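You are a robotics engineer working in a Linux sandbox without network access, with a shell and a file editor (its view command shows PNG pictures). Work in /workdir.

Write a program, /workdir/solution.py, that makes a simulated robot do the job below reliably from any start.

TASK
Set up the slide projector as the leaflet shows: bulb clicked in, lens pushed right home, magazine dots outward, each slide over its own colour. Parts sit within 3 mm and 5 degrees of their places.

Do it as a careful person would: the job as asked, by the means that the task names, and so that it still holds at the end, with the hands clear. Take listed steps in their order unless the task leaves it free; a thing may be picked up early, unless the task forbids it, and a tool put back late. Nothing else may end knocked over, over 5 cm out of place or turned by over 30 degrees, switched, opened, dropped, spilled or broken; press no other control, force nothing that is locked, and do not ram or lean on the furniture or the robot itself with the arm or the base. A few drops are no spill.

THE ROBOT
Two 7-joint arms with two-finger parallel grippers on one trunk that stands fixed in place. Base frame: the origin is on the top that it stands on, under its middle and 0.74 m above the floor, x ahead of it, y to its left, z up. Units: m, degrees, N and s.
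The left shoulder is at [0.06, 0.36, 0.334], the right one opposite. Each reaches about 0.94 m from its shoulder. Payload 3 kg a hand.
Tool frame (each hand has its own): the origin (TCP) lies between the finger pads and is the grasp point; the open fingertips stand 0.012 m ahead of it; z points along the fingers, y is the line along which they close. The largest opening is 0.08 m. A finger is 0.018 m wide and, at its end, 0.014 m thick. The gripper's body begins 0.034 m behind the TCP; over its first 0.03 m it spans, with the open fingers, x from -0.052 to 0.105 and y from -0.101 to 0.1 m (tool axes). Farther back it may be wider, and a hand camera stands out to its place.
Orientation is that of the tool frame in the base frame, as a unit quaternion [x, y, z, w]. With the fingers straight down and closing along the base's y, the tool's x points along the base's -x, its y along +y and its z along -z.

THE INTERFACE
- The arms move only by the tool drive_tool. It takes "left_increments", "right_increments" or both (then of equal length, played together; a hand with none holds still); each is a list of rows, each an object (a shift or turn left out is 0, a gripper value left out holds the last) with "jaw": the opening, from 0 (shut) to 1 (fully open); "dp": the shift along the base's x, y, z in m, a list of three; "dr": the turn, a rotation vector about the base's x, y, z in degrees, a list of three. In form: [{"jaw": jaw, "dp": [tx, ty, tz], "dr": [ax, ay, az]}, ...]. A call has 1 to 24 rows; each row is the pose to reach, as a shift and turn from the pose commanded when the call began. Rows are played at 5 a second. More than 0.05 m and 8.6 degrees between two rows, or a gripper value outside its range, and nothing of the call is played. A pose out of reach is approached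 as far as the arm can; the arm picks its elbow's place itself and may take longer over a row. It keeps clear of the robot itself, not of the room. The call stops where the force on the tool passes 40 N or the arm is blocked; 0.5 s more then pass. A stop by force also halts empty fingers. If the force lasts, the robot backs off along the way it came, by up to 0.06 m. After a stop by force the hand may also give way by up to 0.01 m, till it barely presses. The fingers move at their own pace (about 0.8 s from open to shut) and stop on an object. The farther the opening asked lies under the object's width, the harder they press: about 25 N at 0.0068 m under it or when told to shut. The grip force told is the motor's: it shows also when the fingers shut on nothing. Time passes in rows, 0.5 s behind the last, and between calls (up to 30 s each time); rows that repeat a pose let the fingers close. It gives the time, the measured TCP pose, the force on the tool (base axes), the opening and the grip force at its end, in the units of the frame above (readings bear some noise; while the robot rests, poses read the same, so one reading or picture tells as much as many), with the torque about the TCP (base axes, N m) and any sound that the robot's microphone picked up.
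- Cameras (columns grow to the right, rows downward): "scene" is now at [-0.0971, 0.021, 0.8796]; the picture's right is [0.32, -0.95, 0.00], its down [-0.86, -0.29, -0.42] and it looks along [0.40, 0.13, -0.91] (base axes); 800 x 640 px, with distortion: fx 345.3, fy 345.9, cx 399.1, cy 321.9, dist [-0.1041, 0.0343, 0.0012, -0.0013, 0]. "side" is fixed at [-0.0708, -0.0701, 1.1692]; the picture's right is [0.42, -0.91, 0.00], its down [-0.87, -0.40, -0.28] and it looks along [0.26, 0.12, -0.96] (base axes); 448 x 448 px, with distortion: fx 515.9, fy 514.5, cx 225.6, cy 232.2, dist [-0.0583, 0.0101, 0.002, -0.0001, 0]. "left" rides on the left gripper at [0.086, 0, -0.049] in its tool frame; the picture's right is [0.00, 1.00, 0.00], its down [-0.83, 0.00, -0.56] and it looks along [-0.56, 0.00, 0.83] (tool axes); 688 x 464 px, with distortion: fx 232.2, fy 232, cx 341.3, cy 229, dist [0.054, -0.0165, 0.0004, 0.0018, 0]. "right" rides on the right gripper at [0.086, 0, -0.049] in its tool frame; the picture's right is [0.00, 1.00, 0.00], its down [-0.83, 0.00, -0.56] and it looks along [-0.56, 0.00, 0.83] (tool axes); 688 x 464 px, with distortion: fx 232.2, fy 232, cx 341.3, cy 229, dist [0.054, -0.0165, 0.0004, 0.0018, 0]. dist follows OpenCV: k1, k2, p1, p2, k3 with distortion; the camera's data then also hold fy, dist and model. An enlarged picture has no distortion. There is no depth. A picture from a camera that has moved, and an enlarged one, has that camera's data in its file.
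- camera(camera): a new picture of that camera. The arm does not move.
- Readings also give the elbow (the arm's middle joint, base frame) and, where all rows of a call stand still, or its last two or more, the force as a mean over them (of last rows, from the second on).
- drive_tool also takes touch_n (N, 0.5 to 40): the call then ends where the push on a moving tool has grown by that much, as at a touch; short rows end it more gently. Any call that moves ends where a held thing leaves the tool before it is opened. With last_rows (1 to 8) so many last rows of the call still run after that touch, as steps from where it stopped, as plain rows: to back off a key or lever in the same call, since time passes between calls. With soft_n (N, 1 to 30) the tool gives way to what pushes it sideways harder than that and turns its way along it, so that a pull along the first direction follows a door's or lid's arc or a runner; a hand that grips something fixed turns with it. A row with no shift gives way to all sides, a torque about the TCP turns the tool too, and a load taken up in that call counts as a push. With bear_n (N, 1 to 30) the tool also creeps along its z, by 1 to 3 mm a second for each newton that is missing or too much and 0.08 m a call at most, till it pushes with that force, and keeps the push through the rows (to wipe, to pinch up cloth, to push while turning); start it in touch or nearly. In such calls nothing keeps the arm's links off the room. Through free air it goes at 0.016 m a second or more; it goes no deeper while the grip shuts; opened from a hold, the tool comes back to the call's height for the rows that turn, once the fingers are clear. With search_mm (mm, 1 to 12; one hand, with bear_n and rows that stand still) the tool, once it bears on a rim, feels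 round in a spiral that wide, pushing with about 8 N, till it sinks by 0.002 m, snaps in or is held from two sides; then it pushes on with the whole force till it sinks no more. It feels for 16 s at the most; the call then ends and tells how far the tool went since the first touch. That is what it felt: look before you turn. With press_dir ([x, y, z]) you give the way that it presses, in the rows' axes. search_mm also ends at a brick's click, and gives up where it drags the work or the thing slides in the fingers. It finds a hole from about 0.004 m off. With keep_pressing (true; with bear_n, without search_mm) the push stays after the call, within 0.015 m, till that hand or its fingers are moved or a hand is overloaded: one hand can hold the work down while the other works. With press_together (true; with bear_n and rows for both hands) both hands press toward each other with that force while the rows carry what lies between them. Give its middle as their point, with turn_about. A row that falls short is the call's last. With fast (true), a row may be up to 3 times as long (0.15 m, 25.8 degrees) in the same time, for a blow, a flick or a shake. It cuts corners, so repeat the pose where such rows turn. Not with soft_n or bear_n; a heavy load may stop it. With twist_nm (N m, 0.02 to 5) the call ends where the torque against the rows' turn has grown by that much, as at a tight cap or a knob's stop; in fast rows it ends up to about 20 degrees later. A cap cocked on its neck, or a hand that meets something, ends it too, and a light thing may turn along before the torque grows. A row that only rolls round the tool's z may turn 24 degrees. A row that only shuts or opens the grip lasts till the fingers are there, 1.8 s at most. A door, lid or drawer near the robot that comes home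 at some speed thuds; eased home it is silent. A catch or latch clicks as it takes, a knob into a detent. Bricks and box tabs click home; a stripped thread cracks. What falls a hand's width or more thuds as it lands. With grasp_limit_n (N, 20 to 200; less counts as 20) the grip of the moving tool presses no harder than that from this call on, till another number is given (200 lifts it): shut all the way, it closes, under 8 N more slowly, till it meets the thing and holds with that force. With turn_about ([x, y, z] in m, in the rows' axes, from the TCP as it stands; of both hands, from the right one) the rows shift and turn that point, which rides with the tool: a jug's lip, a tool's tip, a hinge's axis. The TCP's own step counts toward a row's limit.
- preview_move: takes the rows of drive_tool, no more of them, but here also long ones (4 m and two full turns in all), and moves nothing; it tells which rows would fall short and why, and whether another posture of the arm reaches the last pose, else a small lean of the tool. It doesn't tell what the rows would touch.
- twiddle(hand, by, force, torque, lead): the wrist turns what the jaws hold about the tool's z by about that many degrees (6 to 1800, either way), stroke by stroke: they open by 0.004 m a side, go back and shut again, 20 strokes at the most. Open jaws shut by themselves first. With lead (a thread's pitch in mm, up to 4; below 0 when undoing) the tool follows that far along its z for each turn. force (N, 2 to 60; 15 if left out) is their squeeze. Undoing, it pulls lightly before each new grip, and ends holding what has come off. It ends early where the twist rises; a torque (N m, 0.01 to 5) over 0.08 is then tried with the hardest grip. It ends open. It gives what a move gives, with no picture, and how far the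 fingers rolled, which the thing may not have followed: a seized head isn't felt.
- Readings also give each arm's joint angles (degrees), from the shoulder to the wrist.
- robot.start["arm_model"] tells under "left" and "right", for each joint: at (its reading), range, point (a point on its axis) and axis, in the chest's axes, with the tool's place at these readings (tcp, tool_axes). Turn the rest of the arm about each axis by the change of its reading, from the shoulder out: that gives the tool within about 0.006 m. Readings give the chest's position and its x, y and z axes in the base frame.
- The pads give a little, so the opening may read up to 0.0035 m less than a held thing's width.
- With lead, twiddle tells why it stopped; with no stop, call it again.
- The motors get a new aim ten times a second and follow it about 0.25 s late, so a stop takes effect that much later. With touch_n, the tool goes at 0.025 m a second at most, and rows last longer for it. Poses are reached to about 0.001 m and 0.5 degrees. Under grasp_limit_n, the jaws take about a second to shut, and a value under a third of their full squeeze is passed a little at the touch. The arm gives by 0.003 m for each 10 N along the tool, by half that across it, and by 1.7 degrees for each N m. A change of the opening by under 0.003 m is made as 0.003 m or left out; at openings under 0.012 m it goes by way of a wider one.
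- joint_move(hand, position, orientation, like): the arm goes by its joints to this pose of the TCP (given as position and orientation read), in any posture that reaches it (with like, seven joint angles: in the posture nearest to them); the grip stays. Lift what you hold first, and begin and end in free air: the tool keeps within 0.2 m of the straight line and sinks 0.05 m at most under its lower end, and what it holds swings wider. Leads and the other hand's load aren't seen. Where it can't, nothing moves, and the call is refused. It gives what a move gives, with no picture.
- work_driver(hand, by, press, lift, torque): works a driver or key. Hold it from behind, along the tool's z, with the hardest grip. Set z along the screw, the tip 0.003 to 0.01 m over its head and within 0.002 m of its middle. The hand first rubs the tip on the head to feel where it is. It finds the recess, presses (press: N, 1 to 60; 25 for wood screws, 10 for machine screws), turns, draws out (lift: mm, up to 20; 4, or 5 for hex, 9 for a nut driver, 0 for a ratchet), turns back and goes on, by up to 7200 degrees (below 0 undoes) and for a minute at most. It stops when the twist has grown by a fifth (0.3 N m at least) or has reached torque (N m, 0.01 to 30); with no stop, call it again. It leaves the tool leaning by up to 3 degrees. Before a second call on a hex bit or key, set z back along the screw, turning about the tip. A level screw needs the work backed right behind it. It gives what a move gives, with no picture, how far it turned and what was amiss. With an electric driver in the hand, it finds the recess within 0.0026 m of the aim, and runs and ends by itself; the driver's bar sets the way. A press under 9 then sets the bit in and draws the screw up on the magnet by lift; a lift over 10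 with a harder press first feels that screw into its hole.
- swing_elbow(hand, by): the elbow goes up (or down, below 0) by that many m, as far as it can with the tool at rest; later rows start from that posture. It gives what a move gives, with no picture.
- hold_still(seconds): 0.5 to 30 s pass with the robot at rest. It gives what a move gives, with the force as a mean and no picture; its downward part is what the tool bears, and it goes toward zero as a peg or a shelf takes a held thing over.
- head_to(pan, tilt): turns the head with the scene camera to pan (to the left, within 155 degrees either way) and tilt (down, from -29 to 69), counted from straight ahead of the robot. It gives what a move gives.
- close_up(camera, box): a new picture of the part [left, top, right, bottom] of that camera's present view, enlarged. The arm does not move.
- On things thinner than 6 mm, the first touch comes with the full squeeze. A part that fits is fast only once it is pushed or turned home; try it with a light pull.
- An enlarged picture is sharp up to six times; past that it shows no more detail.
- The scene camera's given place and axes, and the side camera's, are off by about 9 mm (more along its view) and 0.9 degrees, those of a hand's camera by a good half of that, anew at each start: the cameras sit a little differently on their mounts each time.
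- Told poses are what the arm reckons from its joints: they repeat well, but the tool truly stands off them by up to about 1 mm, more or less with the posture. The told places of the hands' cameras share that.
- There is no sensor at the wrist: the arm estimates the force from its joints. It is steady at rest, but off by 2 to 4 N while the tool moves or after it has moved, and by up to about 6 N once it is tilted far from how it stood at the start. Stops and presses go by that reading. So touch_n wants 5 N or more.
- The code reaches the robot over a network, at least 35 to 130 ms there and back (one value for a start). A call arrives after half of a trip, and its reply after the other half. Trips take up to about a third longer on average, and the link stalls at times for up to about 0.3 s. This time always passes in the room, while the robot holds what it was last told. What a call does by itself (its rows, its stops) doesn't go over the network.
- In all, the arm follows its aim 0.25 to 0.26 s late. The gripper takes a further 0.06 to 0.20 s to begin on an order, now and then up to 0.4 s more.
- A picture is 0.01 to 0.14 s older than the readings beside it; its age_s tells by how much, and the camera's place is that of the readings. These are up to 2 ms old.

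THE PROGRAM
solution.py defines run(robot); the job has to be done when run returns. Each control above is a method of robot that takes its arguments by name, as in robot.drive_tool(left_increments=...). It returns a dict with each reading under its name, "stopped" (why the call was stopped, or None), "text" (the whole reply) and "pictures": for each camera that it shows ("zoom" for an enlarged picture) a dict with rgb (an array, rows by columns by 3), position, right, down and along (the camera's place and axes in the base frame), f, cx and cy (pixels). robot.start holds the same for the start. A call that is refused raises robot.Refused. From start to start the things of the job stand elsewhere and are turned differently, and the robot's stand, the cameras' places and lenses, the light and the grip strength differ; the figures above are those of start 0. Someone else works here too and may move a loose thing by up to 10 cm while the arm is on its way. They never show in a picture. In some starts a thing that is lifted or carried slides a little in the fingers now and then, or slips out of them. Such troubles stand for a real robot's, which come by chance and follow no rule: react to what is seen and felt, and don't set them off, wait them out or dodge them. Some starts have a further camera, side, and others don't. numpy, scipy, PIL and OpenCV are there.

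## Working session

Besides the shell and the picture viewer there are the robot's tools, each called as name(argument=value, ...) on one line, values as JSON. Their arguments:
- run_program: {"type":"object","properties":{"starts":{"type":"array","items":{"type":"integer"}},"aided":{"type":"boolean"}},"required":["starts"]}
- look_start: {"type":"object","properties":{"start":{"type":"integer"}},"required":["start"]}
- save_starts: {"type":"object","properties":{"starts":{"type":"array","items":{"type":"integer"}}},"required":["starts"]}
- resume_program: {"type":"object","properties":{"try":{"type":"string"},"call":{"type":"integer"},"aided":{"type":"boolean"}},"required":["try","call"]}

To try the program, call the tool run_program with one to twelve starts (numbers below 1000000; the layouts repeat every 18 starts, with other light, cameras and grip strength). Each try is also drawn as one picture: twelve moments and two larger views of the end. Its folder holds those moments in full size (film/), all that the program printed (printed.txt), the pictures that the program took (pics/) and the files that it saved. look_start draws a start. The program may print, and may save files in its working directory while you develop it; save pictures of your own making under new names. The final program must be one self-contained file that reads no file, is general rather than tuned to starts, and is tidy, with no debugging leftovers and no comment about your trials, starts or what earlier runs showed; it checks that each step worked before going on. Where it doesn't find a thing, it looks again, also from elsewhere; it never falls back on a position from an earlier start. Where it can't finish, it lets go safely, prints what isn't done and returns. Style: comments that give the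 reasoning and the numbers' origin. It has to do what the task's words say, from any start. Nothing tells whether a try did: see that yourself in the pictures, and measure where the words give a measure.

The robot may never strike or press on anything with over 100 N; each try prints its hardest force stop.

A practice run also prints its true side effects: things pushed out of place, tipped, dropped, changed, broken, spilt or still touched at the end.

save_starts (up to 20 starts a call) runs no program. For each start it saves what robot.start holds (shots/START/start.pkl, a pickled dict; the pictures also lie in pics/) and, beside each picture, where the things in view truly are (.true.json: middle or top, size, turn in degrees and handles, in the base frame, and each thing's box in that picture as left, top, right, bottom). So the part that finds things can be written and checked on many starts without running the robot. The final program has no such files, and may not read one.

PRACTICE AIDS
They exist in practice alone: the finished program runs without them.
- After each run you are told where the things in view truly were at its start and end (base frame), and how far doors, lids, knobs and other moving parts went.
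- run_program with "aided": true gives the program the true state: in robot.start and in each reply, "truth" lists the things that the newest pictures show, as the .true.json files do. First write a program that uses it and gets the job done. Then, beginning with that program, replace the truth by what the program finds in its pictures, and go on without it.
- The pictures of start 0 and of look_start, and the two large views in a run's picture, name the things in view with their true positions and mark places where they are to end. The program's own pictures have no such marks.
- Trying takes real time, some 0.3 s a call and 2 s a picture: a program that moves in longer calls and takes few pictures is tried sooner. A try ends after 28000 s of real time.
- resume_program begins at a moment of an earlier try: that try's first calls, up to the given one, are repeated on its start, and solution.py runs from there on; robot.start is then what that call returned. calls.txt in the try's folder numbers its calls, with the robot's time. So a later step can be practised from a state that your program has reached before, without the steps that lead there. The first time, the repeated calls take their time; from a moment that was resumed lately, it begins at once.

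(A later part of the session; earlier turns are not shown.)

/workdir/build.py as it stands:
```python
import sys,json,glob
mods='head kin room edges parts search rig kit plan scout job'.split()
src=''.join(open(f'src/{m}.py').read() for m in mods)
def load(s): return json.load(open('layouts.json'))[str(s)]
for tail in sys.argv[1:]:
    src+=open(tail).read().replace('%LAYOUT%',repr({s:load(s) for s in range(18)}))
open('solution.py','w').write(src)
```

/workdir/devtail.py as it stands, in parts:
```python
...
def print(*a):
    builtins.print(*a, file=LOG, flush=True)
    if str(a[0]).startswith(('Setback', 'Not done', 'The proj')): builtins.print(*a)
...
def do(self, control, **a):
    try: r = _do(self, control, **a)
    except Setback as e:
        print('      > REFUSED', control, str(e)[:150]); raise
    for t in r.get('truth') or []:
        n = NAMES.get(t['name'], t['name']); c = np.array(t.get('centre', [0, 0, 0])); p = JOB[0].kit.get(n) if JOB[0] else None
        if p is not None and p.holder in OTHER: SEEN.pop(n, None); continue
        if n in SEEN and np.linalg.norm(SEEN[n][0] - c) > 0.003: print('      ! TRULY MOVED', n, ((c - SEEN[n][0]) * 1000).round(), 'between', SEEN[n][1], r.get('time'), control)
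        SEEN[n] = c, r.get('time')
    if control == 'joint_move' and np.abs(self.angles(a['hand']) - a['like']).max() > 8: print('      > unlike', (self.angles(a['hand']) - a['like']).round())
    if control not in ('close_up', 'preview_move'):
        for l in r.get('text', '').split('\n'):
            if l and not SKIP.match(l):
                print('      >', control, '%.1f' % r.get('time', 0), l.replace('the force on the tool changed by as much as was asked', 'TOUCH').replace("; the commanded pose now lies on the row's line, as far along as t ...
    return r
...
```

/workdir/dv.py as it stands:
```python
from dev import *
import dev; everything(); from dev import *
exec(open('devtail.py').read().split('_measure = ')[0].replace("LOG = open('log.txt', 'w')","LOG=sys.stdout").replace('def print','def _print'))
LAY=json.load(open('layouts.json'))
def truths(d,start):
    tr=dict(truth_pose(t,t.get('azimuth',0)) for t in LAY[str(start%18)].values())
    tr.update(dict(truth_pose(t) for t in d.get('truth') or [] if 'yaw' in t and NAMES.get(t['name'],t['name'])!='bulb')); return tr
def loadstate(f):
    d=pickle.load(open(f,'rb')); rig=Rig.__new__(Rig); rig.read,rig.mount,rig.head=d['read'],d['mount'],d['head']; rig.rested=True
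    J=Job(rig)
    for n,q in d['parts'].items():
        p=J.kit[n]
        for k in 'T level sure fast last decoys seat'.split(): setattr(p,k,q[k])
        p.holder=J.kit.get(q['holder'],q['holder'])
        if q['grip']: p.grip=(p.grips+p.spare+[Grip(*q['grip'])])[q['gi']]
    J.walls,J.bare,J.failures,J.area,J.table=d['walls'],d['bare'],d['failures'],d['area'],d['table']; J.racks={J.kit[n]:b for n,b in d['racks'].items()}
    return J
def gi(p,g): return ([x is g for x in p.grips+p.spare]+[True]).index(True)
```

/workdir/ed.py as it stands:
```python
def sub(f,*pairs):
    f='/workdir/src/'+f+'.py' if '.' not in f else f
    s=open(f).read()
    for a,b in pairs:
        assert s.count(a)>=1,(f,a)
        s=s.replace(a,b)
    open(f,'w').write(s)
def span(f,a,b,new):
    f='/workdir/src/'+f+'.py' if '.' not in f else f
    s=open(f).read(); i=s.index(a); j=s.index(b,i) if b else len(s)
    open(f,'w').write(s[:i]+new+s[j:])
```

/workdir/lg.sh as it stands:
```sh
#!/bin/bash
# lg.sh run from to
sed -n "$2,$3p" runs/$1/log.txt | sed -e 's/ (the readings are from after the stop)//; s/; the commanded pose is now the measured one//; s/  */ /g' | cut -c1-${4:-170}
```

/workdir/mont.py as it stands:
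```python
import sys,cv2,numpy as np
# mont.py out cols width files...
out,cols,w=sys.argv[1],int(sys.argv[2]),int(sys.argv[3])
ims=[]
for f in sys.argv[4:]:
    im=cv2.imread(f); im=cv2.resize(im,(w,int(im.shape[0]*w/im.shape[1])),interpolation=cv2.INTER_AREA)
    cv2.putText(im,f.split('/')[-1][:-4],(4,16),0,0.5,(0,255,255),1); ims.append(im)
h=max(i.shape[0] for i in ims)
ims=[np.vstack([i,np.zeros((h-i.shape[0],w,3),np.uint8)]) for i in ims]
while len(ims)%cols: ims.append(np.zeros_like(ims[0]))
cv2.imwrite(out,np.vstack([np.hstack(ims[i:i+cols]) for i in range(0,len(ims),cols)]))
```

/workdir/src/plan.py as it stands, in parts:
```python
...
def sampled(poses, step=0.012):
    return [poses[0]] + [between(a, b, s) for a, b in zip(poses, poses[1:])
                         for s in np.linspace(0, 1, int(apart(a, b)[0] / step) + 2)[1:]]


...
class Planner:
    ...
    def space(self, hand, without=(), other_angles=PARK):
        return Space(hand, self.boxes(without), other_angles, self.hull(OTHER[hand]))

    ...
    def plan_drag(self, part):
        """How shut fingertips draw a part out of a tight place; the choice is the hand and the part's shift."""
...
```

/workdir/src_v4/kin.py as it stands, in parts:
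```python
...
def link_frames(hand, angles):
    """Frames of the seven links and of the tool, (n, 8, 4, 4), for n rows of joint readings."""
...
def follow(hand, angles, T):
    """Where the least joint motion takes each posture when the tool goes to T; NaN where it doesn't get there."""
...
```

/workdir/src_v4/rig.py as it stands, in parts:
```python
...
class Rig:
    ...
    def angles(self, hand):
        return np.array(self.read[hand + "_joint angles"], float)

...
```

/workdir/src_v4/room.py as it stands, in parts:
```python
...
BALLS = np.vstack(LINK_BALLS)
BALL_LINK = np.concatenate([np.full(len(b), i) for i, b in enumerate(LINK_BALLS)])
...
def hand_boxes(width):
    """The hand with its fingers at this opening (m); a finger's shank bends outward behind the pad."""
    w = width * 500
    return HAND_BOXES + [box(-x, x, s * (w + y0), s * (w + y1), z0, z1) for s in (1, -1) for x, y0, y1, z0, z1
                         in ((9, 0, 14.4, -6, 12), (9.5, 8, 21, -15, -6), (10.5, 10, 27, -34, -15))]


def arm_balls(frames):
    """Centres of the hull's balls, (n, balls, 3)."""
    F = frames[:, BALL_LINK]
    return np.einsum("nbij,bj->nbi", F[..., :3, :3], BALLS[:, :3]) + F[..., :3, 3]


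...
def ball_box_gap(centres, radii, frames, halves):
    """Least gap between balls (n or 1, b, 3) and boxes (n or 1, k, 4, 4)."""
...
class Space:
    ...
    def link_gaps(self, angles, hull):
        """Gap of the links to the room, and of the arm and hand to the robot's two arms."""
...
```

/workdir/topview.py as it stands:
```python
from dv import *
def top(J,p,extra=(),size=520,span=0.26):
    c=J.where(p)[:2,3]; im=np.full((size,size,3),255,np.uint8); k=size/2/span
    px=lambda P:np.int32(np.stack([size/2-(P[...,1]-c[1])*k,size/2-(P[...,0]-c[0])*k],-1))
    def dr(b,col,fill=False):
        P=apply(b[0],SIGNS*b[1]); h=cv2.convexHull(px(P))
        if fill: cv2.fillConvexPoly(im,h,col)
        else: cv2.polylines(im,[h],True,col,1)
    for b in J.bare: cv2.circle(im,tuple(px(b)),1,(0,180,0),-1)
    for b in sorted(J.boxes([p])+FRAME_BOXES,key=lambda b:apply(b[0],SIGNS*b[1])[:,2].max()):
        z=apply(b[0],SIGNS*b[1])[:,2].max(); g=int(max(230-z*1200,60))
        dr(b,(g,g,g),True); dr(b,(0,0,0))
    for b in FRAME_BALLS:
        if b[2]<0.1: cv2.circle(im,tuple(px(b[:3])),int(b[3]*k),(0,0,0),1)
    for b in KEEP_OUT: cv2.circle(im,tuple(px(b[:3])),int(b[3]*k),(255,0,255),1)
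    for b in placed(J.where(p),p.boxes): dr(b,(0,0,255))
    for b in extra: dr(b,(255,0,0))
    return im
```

```bash
cd /workdir && ./lg.sh 048_start246 1 80 200; ls runs/046_start243/s*.pkl | head -3; python3 mkres.py runs/046_start243 $(basename $(ls runs/046_start243/s*.pkl | sed -n 2p)) "['condenser']"
```

```text
 recover False t 138 real 46
 survey t 138 real 46
 overview -> True
 survey -> leaflet [646 -27 0]; projector [265 17 0] d2; cover [374 290 0] d2; magazine [ 490 -379 0] d0; lens [441 -30 18] d5; red slide [ 226 -293 29] d1; blue slide [ 215 -327 29] d0; yellow slide 
== install condenser t 145 real 54
 inspect condenser t 145 real 54
 f001_condenser climb12 w0.014 found 0.34 share 0.99 moved [21.2 8.7 29.2] [ 0.5 -112.8 -56.9] vs truth [ 8.6 -0.1 18.2]
 f002_condenser climb5 w0.010 found 0.36 share 1.00 moved [16.5 13. 0. ] [ -0.1 0. -48.9] vs truth [ 14.7 -11.2 14. ]
 f003_condenser climb12 w0.109 found 0.72 share 1.00 moved [ 2.8 3.1 14.1] [-48.5 151.5 -25.9] vs truth [ 0.6 -0.3 3.1]
 f004_condenser refine found 0.86 share 1.00 moved [ 0.2 0.2 -3.7] [ 0.9 1.8 -0.2] vs truth [ 0.8 -0.1 -0.6]
 plan_pick -> condenser inf None None None
 clear_way condenser t 156 real 72
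 drag condenser t 156 real 72
 f005_condenser climb12 w0.026 found 0.39 share 0.88 moved [1.4 1.2 1. ] [-13.7 13.8 -0.6] vs truth [ -5.3 -13.7 22. ]
 f006_condenser climb12 w0.110 found 0.59 share 1.00 moved [2.4 2.8 8. ] [ 68.4 141.7 -2.5] vs truth [ 1.8 2.5 -3. ]
 f007_condenser refine found 0.74 share 1.00 moved [-0.8 -2.4 3.2] [ 1.3 -3.3 -0.5] vs truth [1. 0.1 0.1]
 ! TRULY MOVED condenser [ -3. 1. -11.] between 199.1 204.3 drive_tool
 > drive_tool 206.5 stopped in row 7 (right hand): TOUCH
 inspect condenser t 209 real 111
 f008_condenser climb12 w0.404 found 0.96 share 1.00 moved [ 1.3 -2.1 0.2] [ 0.1 -0.5 1. ] vs truth [ 0.6 -0.5 0.2]
 f009_condenser refine found 0.94 share 1.00 moved [ 0. -0. -0.3] [-1.4 -0.8 -0. ] vs truth [ 0.6 -0.5 -0.1]
 f010_condenser climb2 w0.921 found 0.92 share 1.00 moved [-0. 0. -0.1] [-0. -0.2 0. ] vs truth [ 0.6 -0.5 -0.1]
 plan_pick -> condenser inf None None None
 clear_way condenser t 214 real 119
 drag condenser t 214 real 119
 f011_condenser refine found 0.67 share 1.00 moved [-0.3 0.1 1. ] [ 0.1 0.1 -0.1] vs truth [ 0.3 -0.4 0.9]
 f012_condenser climb2 w0.593 found 0.59 share 1.00 moved [0.6 0.2 0. ] [ 0.1 -0.3 -0. ] vs truth [ 0.8 -0.2 0. ]
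 > drive_tool 240.5 stopped in row 19 (right hand): TOUCH
 ! TRULY MOVED condenser [-99. 0. 0.] between 240.5 245.1 drive_tool
 > drive_tool 246.9 right hand out of reach, approached as far as the arm can: row 6 (row 6: the arm would meet the other arm; short by 0.004 m and 0.0 degrees)
 inspect condenser t 247 real 139
 f013_condenser climb12 w0.448 found 0.98 share 1.00 moved [-1. 1.8 -0.3] [170.6 -54.1 1.4] vs truth [ 0.1 -0.9 -0.3]
 f014_condenser refine found 0.96 share 1.00 moved [ 0.1 0. -0.2] [ 0.5 -0.5 0. ] vs truth [ 0.1 -0.9 -0.5]
 f015_condenser climb2 w0.949 found 0.95 share 1.00 moved [-0. 0. -0.2] [0. 0.1 0. ] vs truth [ 0.1 -0.8 -0.2]
 plan_pick -> condenser 22.8 right grip w52 c8.0 visit 4.9 [ 41. 28. 42. 132. -36. 32. -51.]
 f016_condenser refine found 0.84 share 1.00 moved [-0.4 0.9 0.2] [ 0.5 0.5 -0. ] vs truth [-0.3 0. -0. ]
 f017_condenser climb2 w0.829 found 0.83 share 1.00 moved [ 0.1 -0. -0. ] [ 0.1 0.2 -0. ] vs truth [-0.2 0. -0. ]
 f018_bulb refine found 0.65 share 1.00 moved [ 1.3 -0.3 0.7] [ 0.1 -0.1 -2.2] vs truth [-0.2 -0.7 0.7]
 > drive_tool 284.2 stopped in row 13 (right hand): TOUCH
 grasp -> width 51.4
 f019_condenser check_hold found 0.83 share 0.88 moved [-0.2 0.1 -0.5] [0.1 0. 0.1] vs truth [-0.4 -0.3 0.2]
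 hand_over condenser grip w52 c0.1 visit 3.9 [ 55. -15. -22. 144. 66. 52. 88.] visit 2.1 [ 15. -20. 5. 140. 63. 70. -89.] t 290 real 170
 f020_condenser check_hold found 0.76 share 0.89 moved [ 0.1 0.2 -0.7] [0.3 0.5 0.3] vs truth [ 0.3 -0.1 0.7]
 f021_condenser hand_over found 0.83 share 0.89 moved [-0.2 -0.2 0.3] [ 0.5 -0.1 -0.2] vs truth [-0.3 -0.1 0.4]
 grasp -> width 51.8
 f022_condenser check_hold found 0.80 share 0.83 moved [ 0.1 0. -0.3] [ 0.2 0.1 -0.1] vs truth [-0.1 0. -0.3]
 put_in condenser visit 3.4 [ 29. 5. 23. 138. 14. 47. -137.] t 318 real 190
 f023_condenser check_hold found 0.86 share 0.83 moved [-0.1 -0. -0.2] [ 0.1 0.6 -0.1] vs truth [ 0.5 -0.1 -0.4]
 f024_projector check_home found 0.62 share 0.89 moved [-0.6 1.9 -0.3] [0.2 0.1 0.3] vs truth [-0.3 0.2 -0.1]
 f025_condenser check_hold found 0.88 share 0.83 moved [-0.2 -0. -0.2] [ 0.1 0.6 -0.2] vs truth [ 0.2 -0.2 -0.2]
 f026_projector check_home found 0.65 share 0.72 moved [0. 0.1 0.1] [ 0. -0. -0.1] vs truth [-0.3 0.2 -0. ]
 > drive_tool 339.4 stopped in row 9 (left hand): TOUCH
 push_home -> True off [-0.4 0.7 -0.1] force [0.3, 0.3, 2.3]
 f027_projector check_home found 0.72 share 0.70 moved [ 0.3 -0.1 -0.1] [ 0. -0. 0.1] vs truth [ 0. 0.2 -0.1]
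 f028_condenser put_in found 0.82 share 0.86 moved [ 0.1 -0.3 -0.1] [ 0.1 -0.5 -0. ] vs truth [ 0.2 0.1 -0.2]
 recover False t 344 real 212
 survey t 344 real 212
 overview -> True
 survey -> leaflet [646 -27 0]; projector [265 19 0] d0; cover [374 290 0] d2; magazine [ 490 -379 0] d0; lens [441 -30 18] d5; red slide [ 226 -293 29] d1; blue slide [ 215 -327 29] d0; yellow slide 
The projector is set up.
runs/046_start243/s004.pkl
runs/046_start243/s024.pkl
runs/046_start243/s039.pkl
runs/046_start243/s024.pkl time 270.7 call 118
```

```bash
cd /workdir && python3 - <<'E'
from ed import *
sub('/workdir/devtail.py',("    if control == 'joint_move' and np.abs","    if 'bear_n' in a and 'search_mm' not in a:\n        h = 'left' if 'left_increments' in a else 'right'; print('      > BEAR', h, r[h + '_position'], r[h + '_force'], len(a[h + '_increments']), np.round(a[h + '_increments'][-1]['dp'], 3))\n    if control == 'joint_move' and np.abs"))
E
python3 mkres.py runs/046_start243 s024.pkl "['condenser']"; ls runs/048_start246/ | head -50 | tr '\n' ' '; python3 mont.py v/a.png 4 400 runs/048_start246/f007*.jpg runs/048_start246/f008*.jpg runs/048_start246/f011*.jpg runs/048_start246/f013*.jpg
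```

```text
runs/046_start243/s024.pkl time 270.7 call 118
calls.txt f001_condenser.jpg f001_condenser.pkl f002_condenser.jpg f002_condenser.pkl f003_condenser.jpg f003_condenser.pkl f004_condenser.jpg f004_condenser.pkl f005_condenser.jpg f005_condenser.pkl f006_condenser.jpg f006_condenser.pkl f007_condenser.jpg f007_condenser.pkl f008_condenser.jpg f008_condenser.pkl f009_condenser.jpg f009_condenser.pkl f010_condenser.jpg f010_condenser.pkl f011_condenser.jpg f011_condenser.pkl f012_condenser.jpg f012_condenser.pkl f013_condenser.jpg f013_condenser.pkl f014_condenser.jpg f014_condenser.pkl f015_condenser.jpg f015_condenser.pkl f016_condenser.jpg f016_condenser.pkl f017_condenser.jpg f017_condenser.pkl f018_bulb.jpg f018_bulb.pkl f019_condenser.jpg f019_condenser.pkl f020_condenser.jpg f020_condenser.pkl f021_condenser.jpg f021_condenser.pkl f022_condenser.jpg f022_condenser.pkl f023_condenser.jpg f023_condenser.pkl f024_projector.jpg f024_projector.pkl f025_condenser.jpg 
```

resume_program(try="046_start243", call=118, aided=true)

```text
start 243: the program ran to its end; ended at 1287 s after 458 calls; force stops 0; side effects: none; picture: runs/049_start243/film.png
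truly, at the start (base frame, m): slide projector middle [0.354, 0.034, 0.059], turned -167.0 degrees; condenser lens middle [0.222, 0.239, 0.03], turned -92.0 degrees; heat filter middle [0.221, 0.195, 0.03], turned -92.0 degrees; lamp house cover middle [0.38, 0.278, 0.048], turned 59.0 degrees; projection lens middle [0.447, -0.154, 0.03], turned -93.0 degrees; slide magazine middle [0.476, -0.282, 0.014], turned 84.0 degrees; red slide middle [0.218, -0.3, 0.029], turned -54.0 degrees; white slide middle [0.154, -0.213, 0.029], turned -54.0 degrees; blue slide middle [0.24, -0.329, 0.029], turned -54.0 degrees; yellow slide middle [0.176, -0.242, 0.029], turned -54.0 degrees; green slide middle [0.197, -0.271, 0.029], turned -54.0 degrees; projector bulb middle [0.139, 0.213, 0.014], turned -74.0 degrees; leaflet middle [0.632, 0.007, 0.133], turned -91.0 degrees; lens cradle middle [0.446, -0.158, 0.008], turned -93.0 degrees; glass rack middle [0.221, 0.217, 0.01], turned -92.0 degrees; lamp block middle [0.26, 0.345, 0.01], turned -90.0 degrees
truly, at the end (base frame, m): slide projector middle [0.354, 0.034, 0.059], turned -167.0 degrees; condenser lens middle [0.416, 0.006, 0.084], turned -167.0 degrees; heat filter middle [0.221, 0.195, 0.03], turned -92.0 degrees; lamp house cover middle [0.38, 0.278, 0.048], turned 59.0 degrees; projection lens middle [0.447, -0.154, 0.03], turned -93.0 degrees; slide magazine middle [0.476, -0.282, 0.014], turned 84.0 degrees; red slide middle [0.218, -0.3, 0.029], turned -54.0 degrees; white slide middle [0.154, -0.213, 0.029], turned -54.0 degrees; blue slide middle [0.24, -0.329, 0.029], turned -54.0 degrees; yellow slide middle [0.176, -0.242, 0.029], turned -54.0 degrees; green slide middle [0.197, -0.271, 0.029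], turned -54.0 degrees; projector bulb middle [0.139, 0.213, 0.014], turned -74.0 degrees
Setback: the condenser isn't where it was.
Setback: the condenser isn't where it was.
Setback: the condenser isn't where it was.
Setback: the condenser isn't where it was.
Setback: the condenser isn't to be seen.
Setback: the condenser isn't where it was.
Setback: the condenser isn't where it was.
The projector is set up.
```

View /workdir/v/a.png

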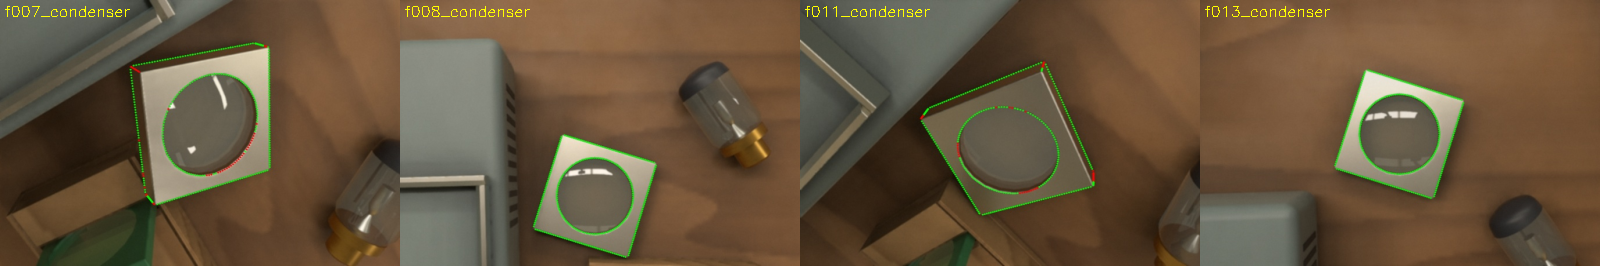

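```bash
cd /workdir && grep -v "overview\|survey\|recover" runs/049_start243/log.txt | sed -e 's/  */ /g' | cut -c1-150 | head -120
```

```text
 f001_condenser climb12 w0.024 found 0.85 share 0.23 moved [-24.7 483.9 -29.2] [-93. -48.3 81.8] vs truth [-128.7 303.6 -17.2]
 look_out condenser t 279 real 110
 f002_condenser climb12 w0.030 found 0.55 share 0.34 moved [29.7 14.1 46.7] [-6.4 0.4 0.1] vs truth [-198.7 -78.4 26.7]
 look_out condenser t 296 real 124
 f003_condenser climb12 w0.023 found 0.42 share 0.68 moved [-28.3 100.6 54.2] [ 37.4 95.6 -16.6] vs truth [-125.5 -60. 66.2]
 look_out condenser t 307 real 132
 f004_condenser climb12 w0.018 found 0.99 share 0.08 moved [ 5.3 182.9 -9.8] [-68.3 -10.3 160.8] vs truth [-223.3 73.8 2.2]
 look_out condenser t 315 real 141
 f005_condenser climb5 w0.003 found 0.40 share 0.37 moved [-3.8 -6.2 0. ] [ 0. 0.1 -1.6] vs truth [ 4.5 -236.3 5. ]
 f006_condenser climb12 w0.040 found 0.94 share 0.22 moved [ 36.7 -129.1 18.3] [ 7.3 6.5 -7.1] vs truth [-82.8 6.8 -1.7]
 look_out condenser t 323 real 151
 f007_condenser climb12 w0.039 found 0.94 share 0.21 moved [48.1 56.1 43.1] [ 1.6 14.4 0.7] vs truth [-148.1 294.8 23.1]
 look_out condenser t 335 real 160
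 > unlike [ 8. -0. -8. 0. 0. -0. -0.]
 f008_condenser climb12 w0.037 found 0.65 share 0.32 moved [134.7 73.2 1.8] [-17.9 14.6 88.4] vs truth [-140.8 89.2 3.3]
 look_out condenser t 345 real 170
 f009_condenser climb12 w0.027 found 0.51 share 0.47 moved [-62.7 125.6 92. ] [ -5.3 -11. 106.9] vs truth [-146. -69.2 72. ]
 look_out condenser t 356 real 178
 f010_condenser climb12 w0.037 found 0.80 share 0.23 moved [ 1.2 -6.9 4.6] [-15.7 -0.4 3.8] vs truth [-295.7 45.8 6.1]
 look_out condenser t 365 real 191
 f011_condenser climb5 w0.015 found 0.69 share 0.56 moved [15.5 13.1 0.1] [-0. 0. -8.1] vs truth [14.6 -6.1 5.1]
 f012_condenser climb12 w0.018 found 0.54 share 0.36 moved [-10.6 -11.4 -57.2] [ 0.2 -13.8 12.2] vs truth [-64. -52. 0.8]
 look_out condenser t 388 real 202
 look_out condenser t 405 real 210
 f013_condenser climb5 w0.011 found 0.49 share 0.67 moved [12. -9.2 0. ] [ 0. 0.1 -6.8] vs truth [ 7. 21.1 5. ]
 f014_condenser climb12 w0.002 found 0.60 share 0.20 moved [ 136.4 -237.3 25.4] [ 5.5 5.7 -137.2] vs truth [-60.9 -52.4 30.4]
== install condenser t 412 real 216
 inspect condenser t 412 real 216
 f015_condenser climb12 w0.009 found 0.51 share 0.85 moved [10.4 28. 18.9] [11.5 48.2 13.3] vs truth [17.4 49.1 24. ]
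 f016_condenser climb12 w0.008 found 0.92 share 0.20 moved [ -21.8 -46.9 -149.3] [ 8.3 72.6 -38.3] vs truth [-99.3 -70.7 -9.3]
Setback: the condenser isn't where it was.
 look_out condenser t 442 real 249
 f017_condenser climb5 w0.003 found 0.33 share 1.00 moved [-0.1 -1.7 0. ] [-0.1 -0. 12.9] vs truth [-16.2 -1.4 5. ]
 f018_condenser climb12 w0.024 found 0.87 share 0.21 moved [ 34.1 26.3 -43.4] [-3.6 -3.4 -1.2] vs truth [-109.2 91.1 -1.4]
 look_out condenser t 463 real 262
 f019_condenser climb5 w0.009 found 0.52 share 1.00 moved [-3. -3.5 0. ] [ 0. -0.4 -8.4] vs truth [-12.2 14. 5. ]
 f020_condenser climb12 w0.021 found 0.50 share 0.61 moved [-89. -10.5 -67.1] [ 17.1 69.6 -25.8] vs truth [-126.8 -32.4 72.9]
== install condenser t 475 real 272
 inspect condenser t 475 real 272
 f021_condenser climb5 w0.013 found 0.61 share 0.50 moved [ 10.9 -17. 0. ] [ 0. -0. 12.6] vs truth [14.1 -6.3 5. ]
 f022_condenser climb12 w0.008 found 0.34 share 0.86 moved [-31.5 -2. -29. ] [-70.6 -29.5 146.8] vs truth [-55. -13.6 13. ]
 f023_condenser climb5 w0.006 found 0.43 share 0.37 moved [3.5 2.7 0.3] [ 0. -0. 1.5] vs truth [ 25.8 150.6 5.3]
 f024_condenser climb12 w0.033 found 0.93 share 0.16 moved [-69.1 48.9 -69.8] [13.5 6.7 2.1] vs truth [-131.5 86.8 0.2]
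Setback: the condenser isn't where it was.
 f025_condenser climb12 w0.015 found 0.32 share 0.74 moved [ 17.4 -489.2 31.8] [100.3 44.3 -95.1] vs truth [-103.3 -178.9 11.8]
 look_out condenser t 512 real 306
 f026_condenser climb12 w0.019 found 0.89 share 0.23 moved [ 3.7 36.2 -74.9] [-3.7 -7.3 -1.2] vs truth [-135.3 86.5 -4.9]
 look_out condenser t 532 real 319
 f027_condenser climb12 w0.017 found 0.55 share 0.26 moved [-61. 182.2 47.9] [-39.3 89. 53.1] vs truth [-148.4 13.6 59.9]
 look_out condenser t 550 real 326
 f028_condenser climb5 w0.006 found 0.37 share 0.59 moved [12.9 5.6 0.1] [-0. 0. 9.3] vs truth [11.1 45.5 5.1]
 f029_condenser climb12 w0.038 found 0.49 share 0.49 moved [ 14.6 -37.5 -14.6] [131.1 56.5 -95.3] vs truth [15.4 4. -2.6]
 look_out condenser t 564 real 335
 > unlike [ 9. -0. -10. 0. 1. -1. -1.]
 > unlike [ 20. -0. -20. -0. 0. 0. -0.]
 f030_condenser climb12 w0.035 found 0.49 share 0.84 moved [ 58.4 -52.2 43.4] [-30.2 16.7 16.6] vs truth [-109.5 -82.5 55.4]
 look_out condenser t 575 real 345
 f031_condenser climb12 w0.058 found 0.92 share 0.24 moved [ 1.6 -1.1 0.5] [ -6.7 -15.7 -0.9] vs truth [-143.4 318.4 -7.5]
 look_out condenser t 586 real 354
 look_out condenser t 597 real 362
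 f032_condenser climb12 w0.008 found 0.35 share 0.92 moved [-15.5 139.1 57.5] [ 81.7 -120.2 70.9] vs truth [-122.9 -37.3 69.5]
 look_out condenser t 614 real 372
 look_out condenser t 614 real 372
 f033_condenser climb5 w0.012 found 0.47 share 0.75 moved [ 4.8 -1. 0.1] [ 0. -0. -6.7] vs truth [-10.9 23.2 5.1]
 f034_condenser climb12 w0.050 found 0.87 share 0.23 moved [ -84.9 -51. -133. ] [ 58.2 -87.2 -100.3] vs truth [-164.3 71.4 7. ]
== install condenser t 631 real 380
 inspect condenser t 631 real 380
 f035_condenser climb5 w0.012 found 0.61 share 0.50 moved [11.4 -6.2 -0.1] [0. 0. 8.4] vs truth [14.1 3.4 4.9]
 f036_condenser climb12 w0.008 found 0.47 share 0.85 moved [ 32.4 15.9 -19.8] [-12.5 58.9 -17.3] vs truth [ 9.4 3.6 22.2]
 f037_condenser climb5 w0.006 found 0.41 share 0.38 moved [ 3.8 -1.9 -0.2] [-0. 0. 1.3] vs truth [ 25.2 153.5 4.8]
 f038_condenser climb12 w0.012 found 0.89 share 0.16 moved [-18.6 -8.5 -99.7] [ -4.2 -88.9 -79.9] vs truth [-125. 100.1 -9.7]
Setback: the condenser isn't where it was.
 f039_condenser climb12 w0.031 found 0.37 share 0.82 moved [ 15.9 -484.4 33.9] [ 62.9 42.3 -99.8] vs truth [-104.9 -174. 13.9]
 look_out condenser t 663 real 409
 f040_condenser climb5 w0.013 found 0.51 share 1.00 moved [ 5.6 5.1 -0. ] [ 0. -0.1 -30.7] vs truth [-11.3 11.6 5. ]
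 f041_condenser climb12 w0.015 found 0.42 share 1.00 moved [ 92.6 -121.9 51.3] [ 69.8 4.1 142.6] vs truth [-61.6 -37.6 43.3]
== install condenser t 680 real 421
 inspect condenser t 680 real 421
 f042_condenser climb5 w0.005 found 0.36 share 0.56 moved [ 4.1 -1.2 -0.1] [ -0. 0. -15.2] vs truth [ 13.1 -16. 4.9]
 f043_condenser climb12 w0.008 found 0.36 share 0.88 moved [-1.7 -0.9 3.5] [3.4 7.6 1.1] vs truth [-50.8 -14. 15.5]
 f044_condenser climb5 w0.013 found 0.58 share 0.54 moved [ 5.2 10.3 -0.1] [ 0. 0. -27.5] vs truth [15.3 -3.2 4.9]
 f045_condenser climb12 w0.049 found 0.92 share 0.20 moved [-71.3 39.5 -77.9] [6.5 4.6 2.6] vs truth [-131.3 91.9 -7.9]
Setback: the condenser isn't where it was.
 f046_condenser climb12 w0.027 found 0.39 share 0.76 moved [ 17.2 -490.8 29.9] [ 88.8 43.7 -97.1] vs truth [-103.6 -180.5 9.9]
 look_out condenser t 716 real 453
 f047_condenser climb12 w0.022 found 0.92 share 0.23 moved [93.2 15.8 10.3] [-3.6 -7.4 -1.8] vs truth [-119.8 87. 2.3]
 look_out condenser t 733 real 463
 f048_condenser climb12 w0.014 found 0.41 share 0.99 moved [-82.2 155.6 78.5] [ -5.6 -5.8 -50.5] vs truth [-151. -18.3 90.5]
 look_out condenser t 744 real 471
 f049_condenser climb12 w0.027 found 0.86 share 0.16 moved [-16.6 -32.3 -29.2] [ 61. -93.9 -93.1] vs truth [-112.6 82.2 -17.2]
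 look_out condenser t 753 real 477
 f050_condenser climb12 w0.047 found 0.45 share 0.91 moved [33.9 41.2 30.9] [-47.5 91.5 42.9] vs truth [-75.9 -23. 42.9]
 look_out condenser t 760 real 484
 f051_condenser climb5 w0.003 found 0.30 share 0.44 moved [25.7 2.3 -0.2] [ -0. -0. -175.4] vs truth [-534.1 5.5 4.8]
 f052_condenser climb12 w0.037 found 0.93 share 0.23 moved [ -0.9 -13. 18.2] [ 7.8 11.4 0.2] vs truth [-150.1 303.9 -1.8]
 look_out condenser t 769 real 493
 f053_condenser climb5 w0.008 found 0.35 share 0.95 moved [-0.3 1.3 0. ] [0. 0. 1.3] vs truth [-3.4 -3.5 5. ]
 f054_condenser climb12 w0.012 found 0.31 share 0.90 moved [-36.1 250.6 19.3] [ 93.7 -75.3 -119.9] vs truth [-100.6 76.1 31.3]
 look_out condenser t 780 real 501
 look_out condenser t 780 real 502
 f055_condenser climb12 w0.005 found 0.72 share 0.11 moved [17.8 4.1 -2.2] [ -2.2 0.2 -175.4] vs truth [-212.2 77. 2.8]
 look_out condenser t 798 real 512
 f056_condenser climb5 w0.022 found 0.36 share 1.00 moved [2.4 0.2 0. ] [-0. 0.1 -9.6] vs truth [-8.7 53.8 5. ]
 f057_condenser climb12 w0.015 found 0.92 share 0.22 moved [-18.5 -33.5 -60.6] [ 6.3 39.4 -62.9] vs truth [-74.1 -62. 1.4]
 look_out condenser t 815 real 522
 f058_condenser climb12 w0.001 found 0.33 share 0.74 moved [-48. 133.4 48.8] [ 8. 63.4 -137.2] vs truth [-117.8 -37.3 60.8]
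 look_out condenser t 826 real 533
 f059_condenser climb12 w0.068 found 0.91 share 0.22 moved [21.6 6.1 12.1] [ -6.4 -11.2 1. ] vs truth [-162. 71.2 -7.9]
 look_out condenser t 836 real 543
 f060_condenser climb12 w0.041 found 0.91 share 0.23 moved [20.9 30.9 2.2] [-9.9 -6.9 2.1] vs truth [-181.7 258.7 -5.8]
Setback: the condenser isn't to be seen.
 f061_condenser climb12 w0.025 found 0.40 share 0.77 moved [ 15.4 -491. 32.5] [ 90.9 44. -96.9] vs truth [-105.2 -180.7 12.5]
 look_out condenser t 860 real 571
 > unlike [ 1. 0. -3. -0. -9. 0. 8.]
 f062_condenser climb5 w0.015 found 0.59 share 0.72 moved [11.7 1.1 0. ] [0. 0.2 5.5] vs truth [ 2.3 -6.3 5. ]
 f063_condenser climb12 w0.013 found 0.89 share 0.21 moved [ 3.9 -31.6 4.5] [ 2.2 -24.1 -175.4] vs truth [-109.5 85. 6. ]
== install condenser t 880 real 585
 inspect condenser t 880 real 585
 f064_condenser climb12 w0.032 found 0.77 share 1.00 moved [-2.2 5.5 -5.8] [ 4.3 31.8 0.1] vs truth [ 0.1 -0.8 -0.8]
 f065_condenser refine found 0.74 share 1.00 moved [0.1 0. 0.1] [-0.2 0. -0.2] vs truth [ 0.1 -0.8 -0.7]
```

```bash
cd /workdir && grep -v "overview\|survey\|recover" runs/049_start243/log.txt | sed -e 's/  */ /g' | cut -c1-170 | sed -n '121,185p' | grep -v climb5; python3 mont.py v/a.png 4 400 runs/049_start243/f0{11,15,19,21,29,40,62,64}*.jpg
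```

```text
 plan_pick -> condenser inf None None None
 clear_way condenser t 897 real 594
 drag condenser t 897 real 594
 f067_condenser climb12 w0.021 found 0.78 share 1.00 moved [-10.8 -4.6 20.1] [ 83.3 -12.8 -155.6] vs truth [-0.4 -1. 0.1]
 f068_condenser refine found 0.75 share 1.00 moved [-0. -0. 0.2] [-0.2 -0.1 0. ] vs truth [-0.4 -1. 0.3]
 > drive_tool 929.4 the right forearm leant on something, up to 45 N
 > drive_tool 929.4 stopped in row 12 (right hand): the arm was blocked (forearm on something outside); the commanded pose is now the measured one
 > BEAR right [0.5479, 0.0629, 0.0706] [-0.2, 0.6, 0.0] 24 [-0.039 0.145 -0. ]
 > drive_tool 930.5 the right forearm leant on something, up to 43 N
 > drive_tool 930.5 stopped in row 2 (right hand): the arm was blocked (forearm on something outside); the commanded pose is now the measured one
 inspect condenser t 932 real 617
 f069_condenser climb12 w0.037 found 0.78 share 1.00 moved [-0.4 -2.4 -1. ] [ 0.1 -0.7 0.3] vs truth [-0.3 -1.2 -0.7]
 f070_condenser refine found 0.74 share 1.00 moved [ 0.1 0. -0.1] [-0.2 0. -0.2] vs truth [-0.2 -1.2 -0.7]
 plan_pick -> condenser inf None None None
 clear_way condenser t 944 real 626
 drag condenser t 944 real 626
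 f071_condenser refine found 0.73 share 1.00 moved [ 0. -0. 0.9] [ 0.2 0.6 -0.1] vs truth [-0.2 -1.2 0.1]
 > drive_tool 974.3 the right forearm leant on something, up to 35 N
 > drive_tool 974.3 stopped in row 11 (right hand): the arm was blocked (forearm on something outside); the commanded pose is now the measured one
 > BEAR right [0.5447, 0.0295, 0.073] [1.1, -0.8, 0.3] 24 [-0.039 0.145 -0. ]
 > drive_tool 975.4 the right forearm leant on something, up to 31 N
 > drive_tool 975.4 stopped in row 2 (right hand): the arm was blocked (forearm on something outside); the commanded pose is now the measured one
 > drive_tool 977.4 the right forearm leant on something, up to 5 N
 inspect condenser t 977 real 642
 f072_condenser climb12 w0.037 found 0.79 share 1.00 moved [-0.5 -1.7 -0.9] [-0.5 -0.6 -0.1] vs truth [ 0.1 -1. -0.7]
 f073_condenser refine found 0.73 share 1.00 moved [ 0. -0.1 0.1] [-0.2 -0.1 -0.1] vs truth [ 0.1 -1. -0.7]
 plan_pick -> condenser inf None None None
 clear_way condenser t 989 real 651
 drag condenser t 989 real 651
 f074_condenser refine found 0.70 share 1.00 moved [0.3 1. 0.9] [0.7 0.2 0.2] vs truth [ 0.4 -0. 0.3]
 ! TRULY MOVED condenser [-28. 12. -16.] between 1015.0 1020.3 drive_tool
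 > BEAR left [0.5086, 0.1929, 0.0506] [2.3, -5.6, 9.4] 24 [-0.039 0.145 -0. ]
 inspect condenser t 1029 real 665
 f075_condenser climb12 w0.015 found 0.46 share 0.67 moved [-59.3 -1.3 -12.1] [ -63.7 -23.6 -153.1] vs truth [-65.7 96.8 55.4]
 f076_condenser climb12 w0.021 found 0.46 share 0.85 moved [-130.3 -11.8 -48.9] [-29.5 -30.6 97.2] vs truth [-141. 81.8 29.1]
Setback: the condenser isn't where it was.
 f078_condenser climb12 w0.027 found 0.40 share 0.76 moved [ 16. -490.7 31.9] [ 90.7 43.4 -97.2] vs truth [ -76.8 -192.5 27.9]
 look_out condenser t 1044 real 690
 f080_condenser climb12 w0.007 found 0.47 share 0.49 moved [ 103.9 -157.2 42.7] [ 14.1 11.6 -129.6] vs truth [-90.7 68. 38.7]
== install condenser t 1064 real 700
 inspect condenser t 1064 real 700
 f082_condenser climb12 w0.010 found 0.30 share 1.00 moved [-26.7 -12.6 -27.3] [ -83.2 -83.1 -110.9] vs truth [-55.4 26.2 50.7]
 f084_condenser climb12 w0.014 found 0.90 share 0.16 moved [ -56.7 -21.9 -142.4] [-10.9 -56.7 -75.1] vs truth [-85.3 82.7 13.6]
Setback: the condenser isn't where it was.
 f086_condenser climb12 w0.029 found 0.42 share 0.77 moved [ 16.2 -490.9 31.6] [ 90.6 43.1 -96.9] vs truth [ -76.7 -192.6 27.6]
 look_out condenser t 1092 real 732
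 f087_condenser climb12 w0.047 found 0.86 share 0.23 moved [-86.3 53.5 -59.7] [-113.3 44.8 112.9] vs truth [-145.5 57.6 18.3]
 look_out condenser t 1109 real 743
 look_out condenser t 1124 real 751
 f089_condenser climb12 w0.094 found 0.79 share 1.00 moved [40.2 92.7 4.5] [-6.3 -5.8 87. ] vs truth [ 0.5 -0.1 0.5]
== install condenser t 1134 real 758
 inspect condenser t 1134 real 758
 f091_condenser climb12 w0.170 found 0.82 share 0.85 moved [ 30.3 -4.7 -28.1] [-102.5 -13.1 57.3] vs truth [ 0.2 -0.3 -0.1]
 f092_condenser refine found 0.81 share 0.85 moved [ 0. -0. -0.] [ 0.7 0.1 -0.1] vs truth [ 0.3 -0.3 -0.1]
 plan_pick -> condenser inf None None None
 clear_way condenser t 1142 real 766
 drag condenser t 1142 real 766
```

View /workdir/v/a.png

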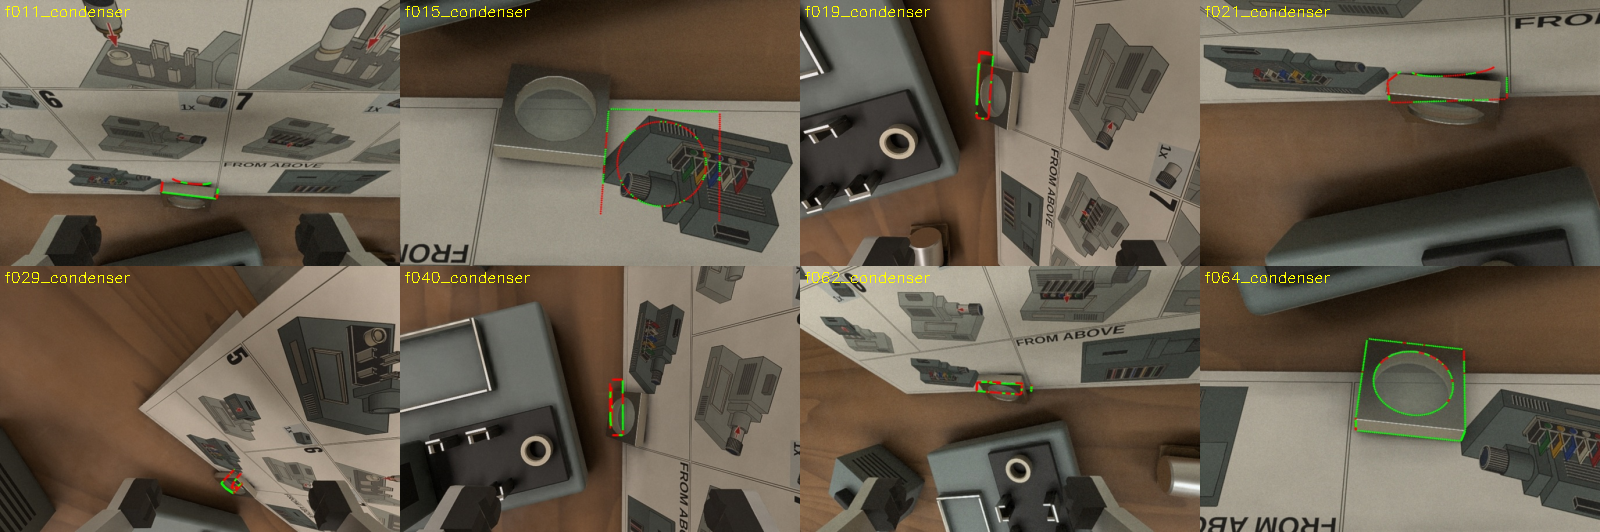

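```bash
cd /workdir && cat > t63.py <<'E'
from topview import *
f=sorted(glob.glob(f'runs/046_start243/s*.pkl'))[-1]
J=loadstate(f); p=J.kit['condenser']; J.failures=[]
v=J.plan_drag(p); hand=v.choice[0]; print(hand,v.angles.round())
sp=J.space(hand,[p]); q=v.angles
for T in sampled(v.poses[:3],0.04):
    q=follow(hand,q,T)[0]; F=link_frames(hand,q); c=arm_balls(F)[0]
    g=np.array([ball_box_gap(c[None,i:i+1],BALLS[i:i+1,3],sp.room[0][None],sp.room[1])[0] for i in range(len(c))]); g[BALL_LINK<2]=9
    i=g.argmin(); print(q.round(),np.round(sp.link_gaps(q[None],hand_boxes(0)),3).ravel(),BALL_LINK[i],c[i],g[i].round(3), 'elbow',F[0,3,:3,3],'wrist',F[0,5,:3,3])
E
OMP_NUM_THREADS=1 python3 t63.py; grep -n "drive_tool" runs/049_start243/calls.txt | awk '$2>915 && $2<932'; ls runs/049_start243/film
```

```text
right [ 102.   43.  -56.  130.  -15.    0. -103.]
[ 102.   43.  -56.  130.  -15.    0. -103.] [0.051 0.048] 4 [ 0.297 -0.01   0.219] 0.051 elbow [ 0.076 -0.102  0.534] wrist [ 0.353 -0.027  0.266]
[  95.   47.  -51.  126.  -15.   -2. -104.] [0.018 0.048] 4 [ 0.321 -0.01   0.19 ] 0.018 elbow [ 0.101 -0.088  0.51 ] wrist [ 0.377 -0.027  0.237]
[  89.   52.  -47.  121.  -14.   -3. -104.] [-0.011  0.048] 4 [ 0.345 -0.01   0.161] -0.011 elbow [ 0.126 -0.078  0.485] wrist [ 0.401 -0.027  0.209]
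[  90.   53.  -46.  117.  -13.    1. -102.] [-0.01   0.047] 4 [0.336 0.025 0.162] -0.01 elbow [ 0.119 -0.073  0.479] wrist [0.393 0.008 0.21 ]
[  91.   54.  -45.  112.  -12.    6. -101.] [0.006 0.047] 4 [0.327 0.059 0.163] 0.006 elbow [ 0.113 -0.068  0.471] wrist [0.384 0.044 0.211]
[  91.   56.  -44.  106.  -11.   10. -101.] [0.034 0.046] 4 [0.318 0.094 0.164] 0.034 elbow [ 0.109 -0.064  0.462] wrist [0.376 0.08  0.212]
[  91.   58.  -42.  100.  -10.   15. -100.] [0.05  0.045] 6 [0.425 0.203 0.167] 0.05 elbow [ 0.108 -0.059  0.45 ] wrist [0.367 0.116 0.212]
401:401 926.4 s drive_tool
402:402 929.4 s drive_tool
403:403 930.5 s drive_tool
00_0s.png
01_52s.png
02_105s.png
03_160s.png
04_233s.png
05_322s.png
06_402s.png
07_570s.png
08_791s.png
09_975s.png
10_1146s.png
11_1287s.png
```

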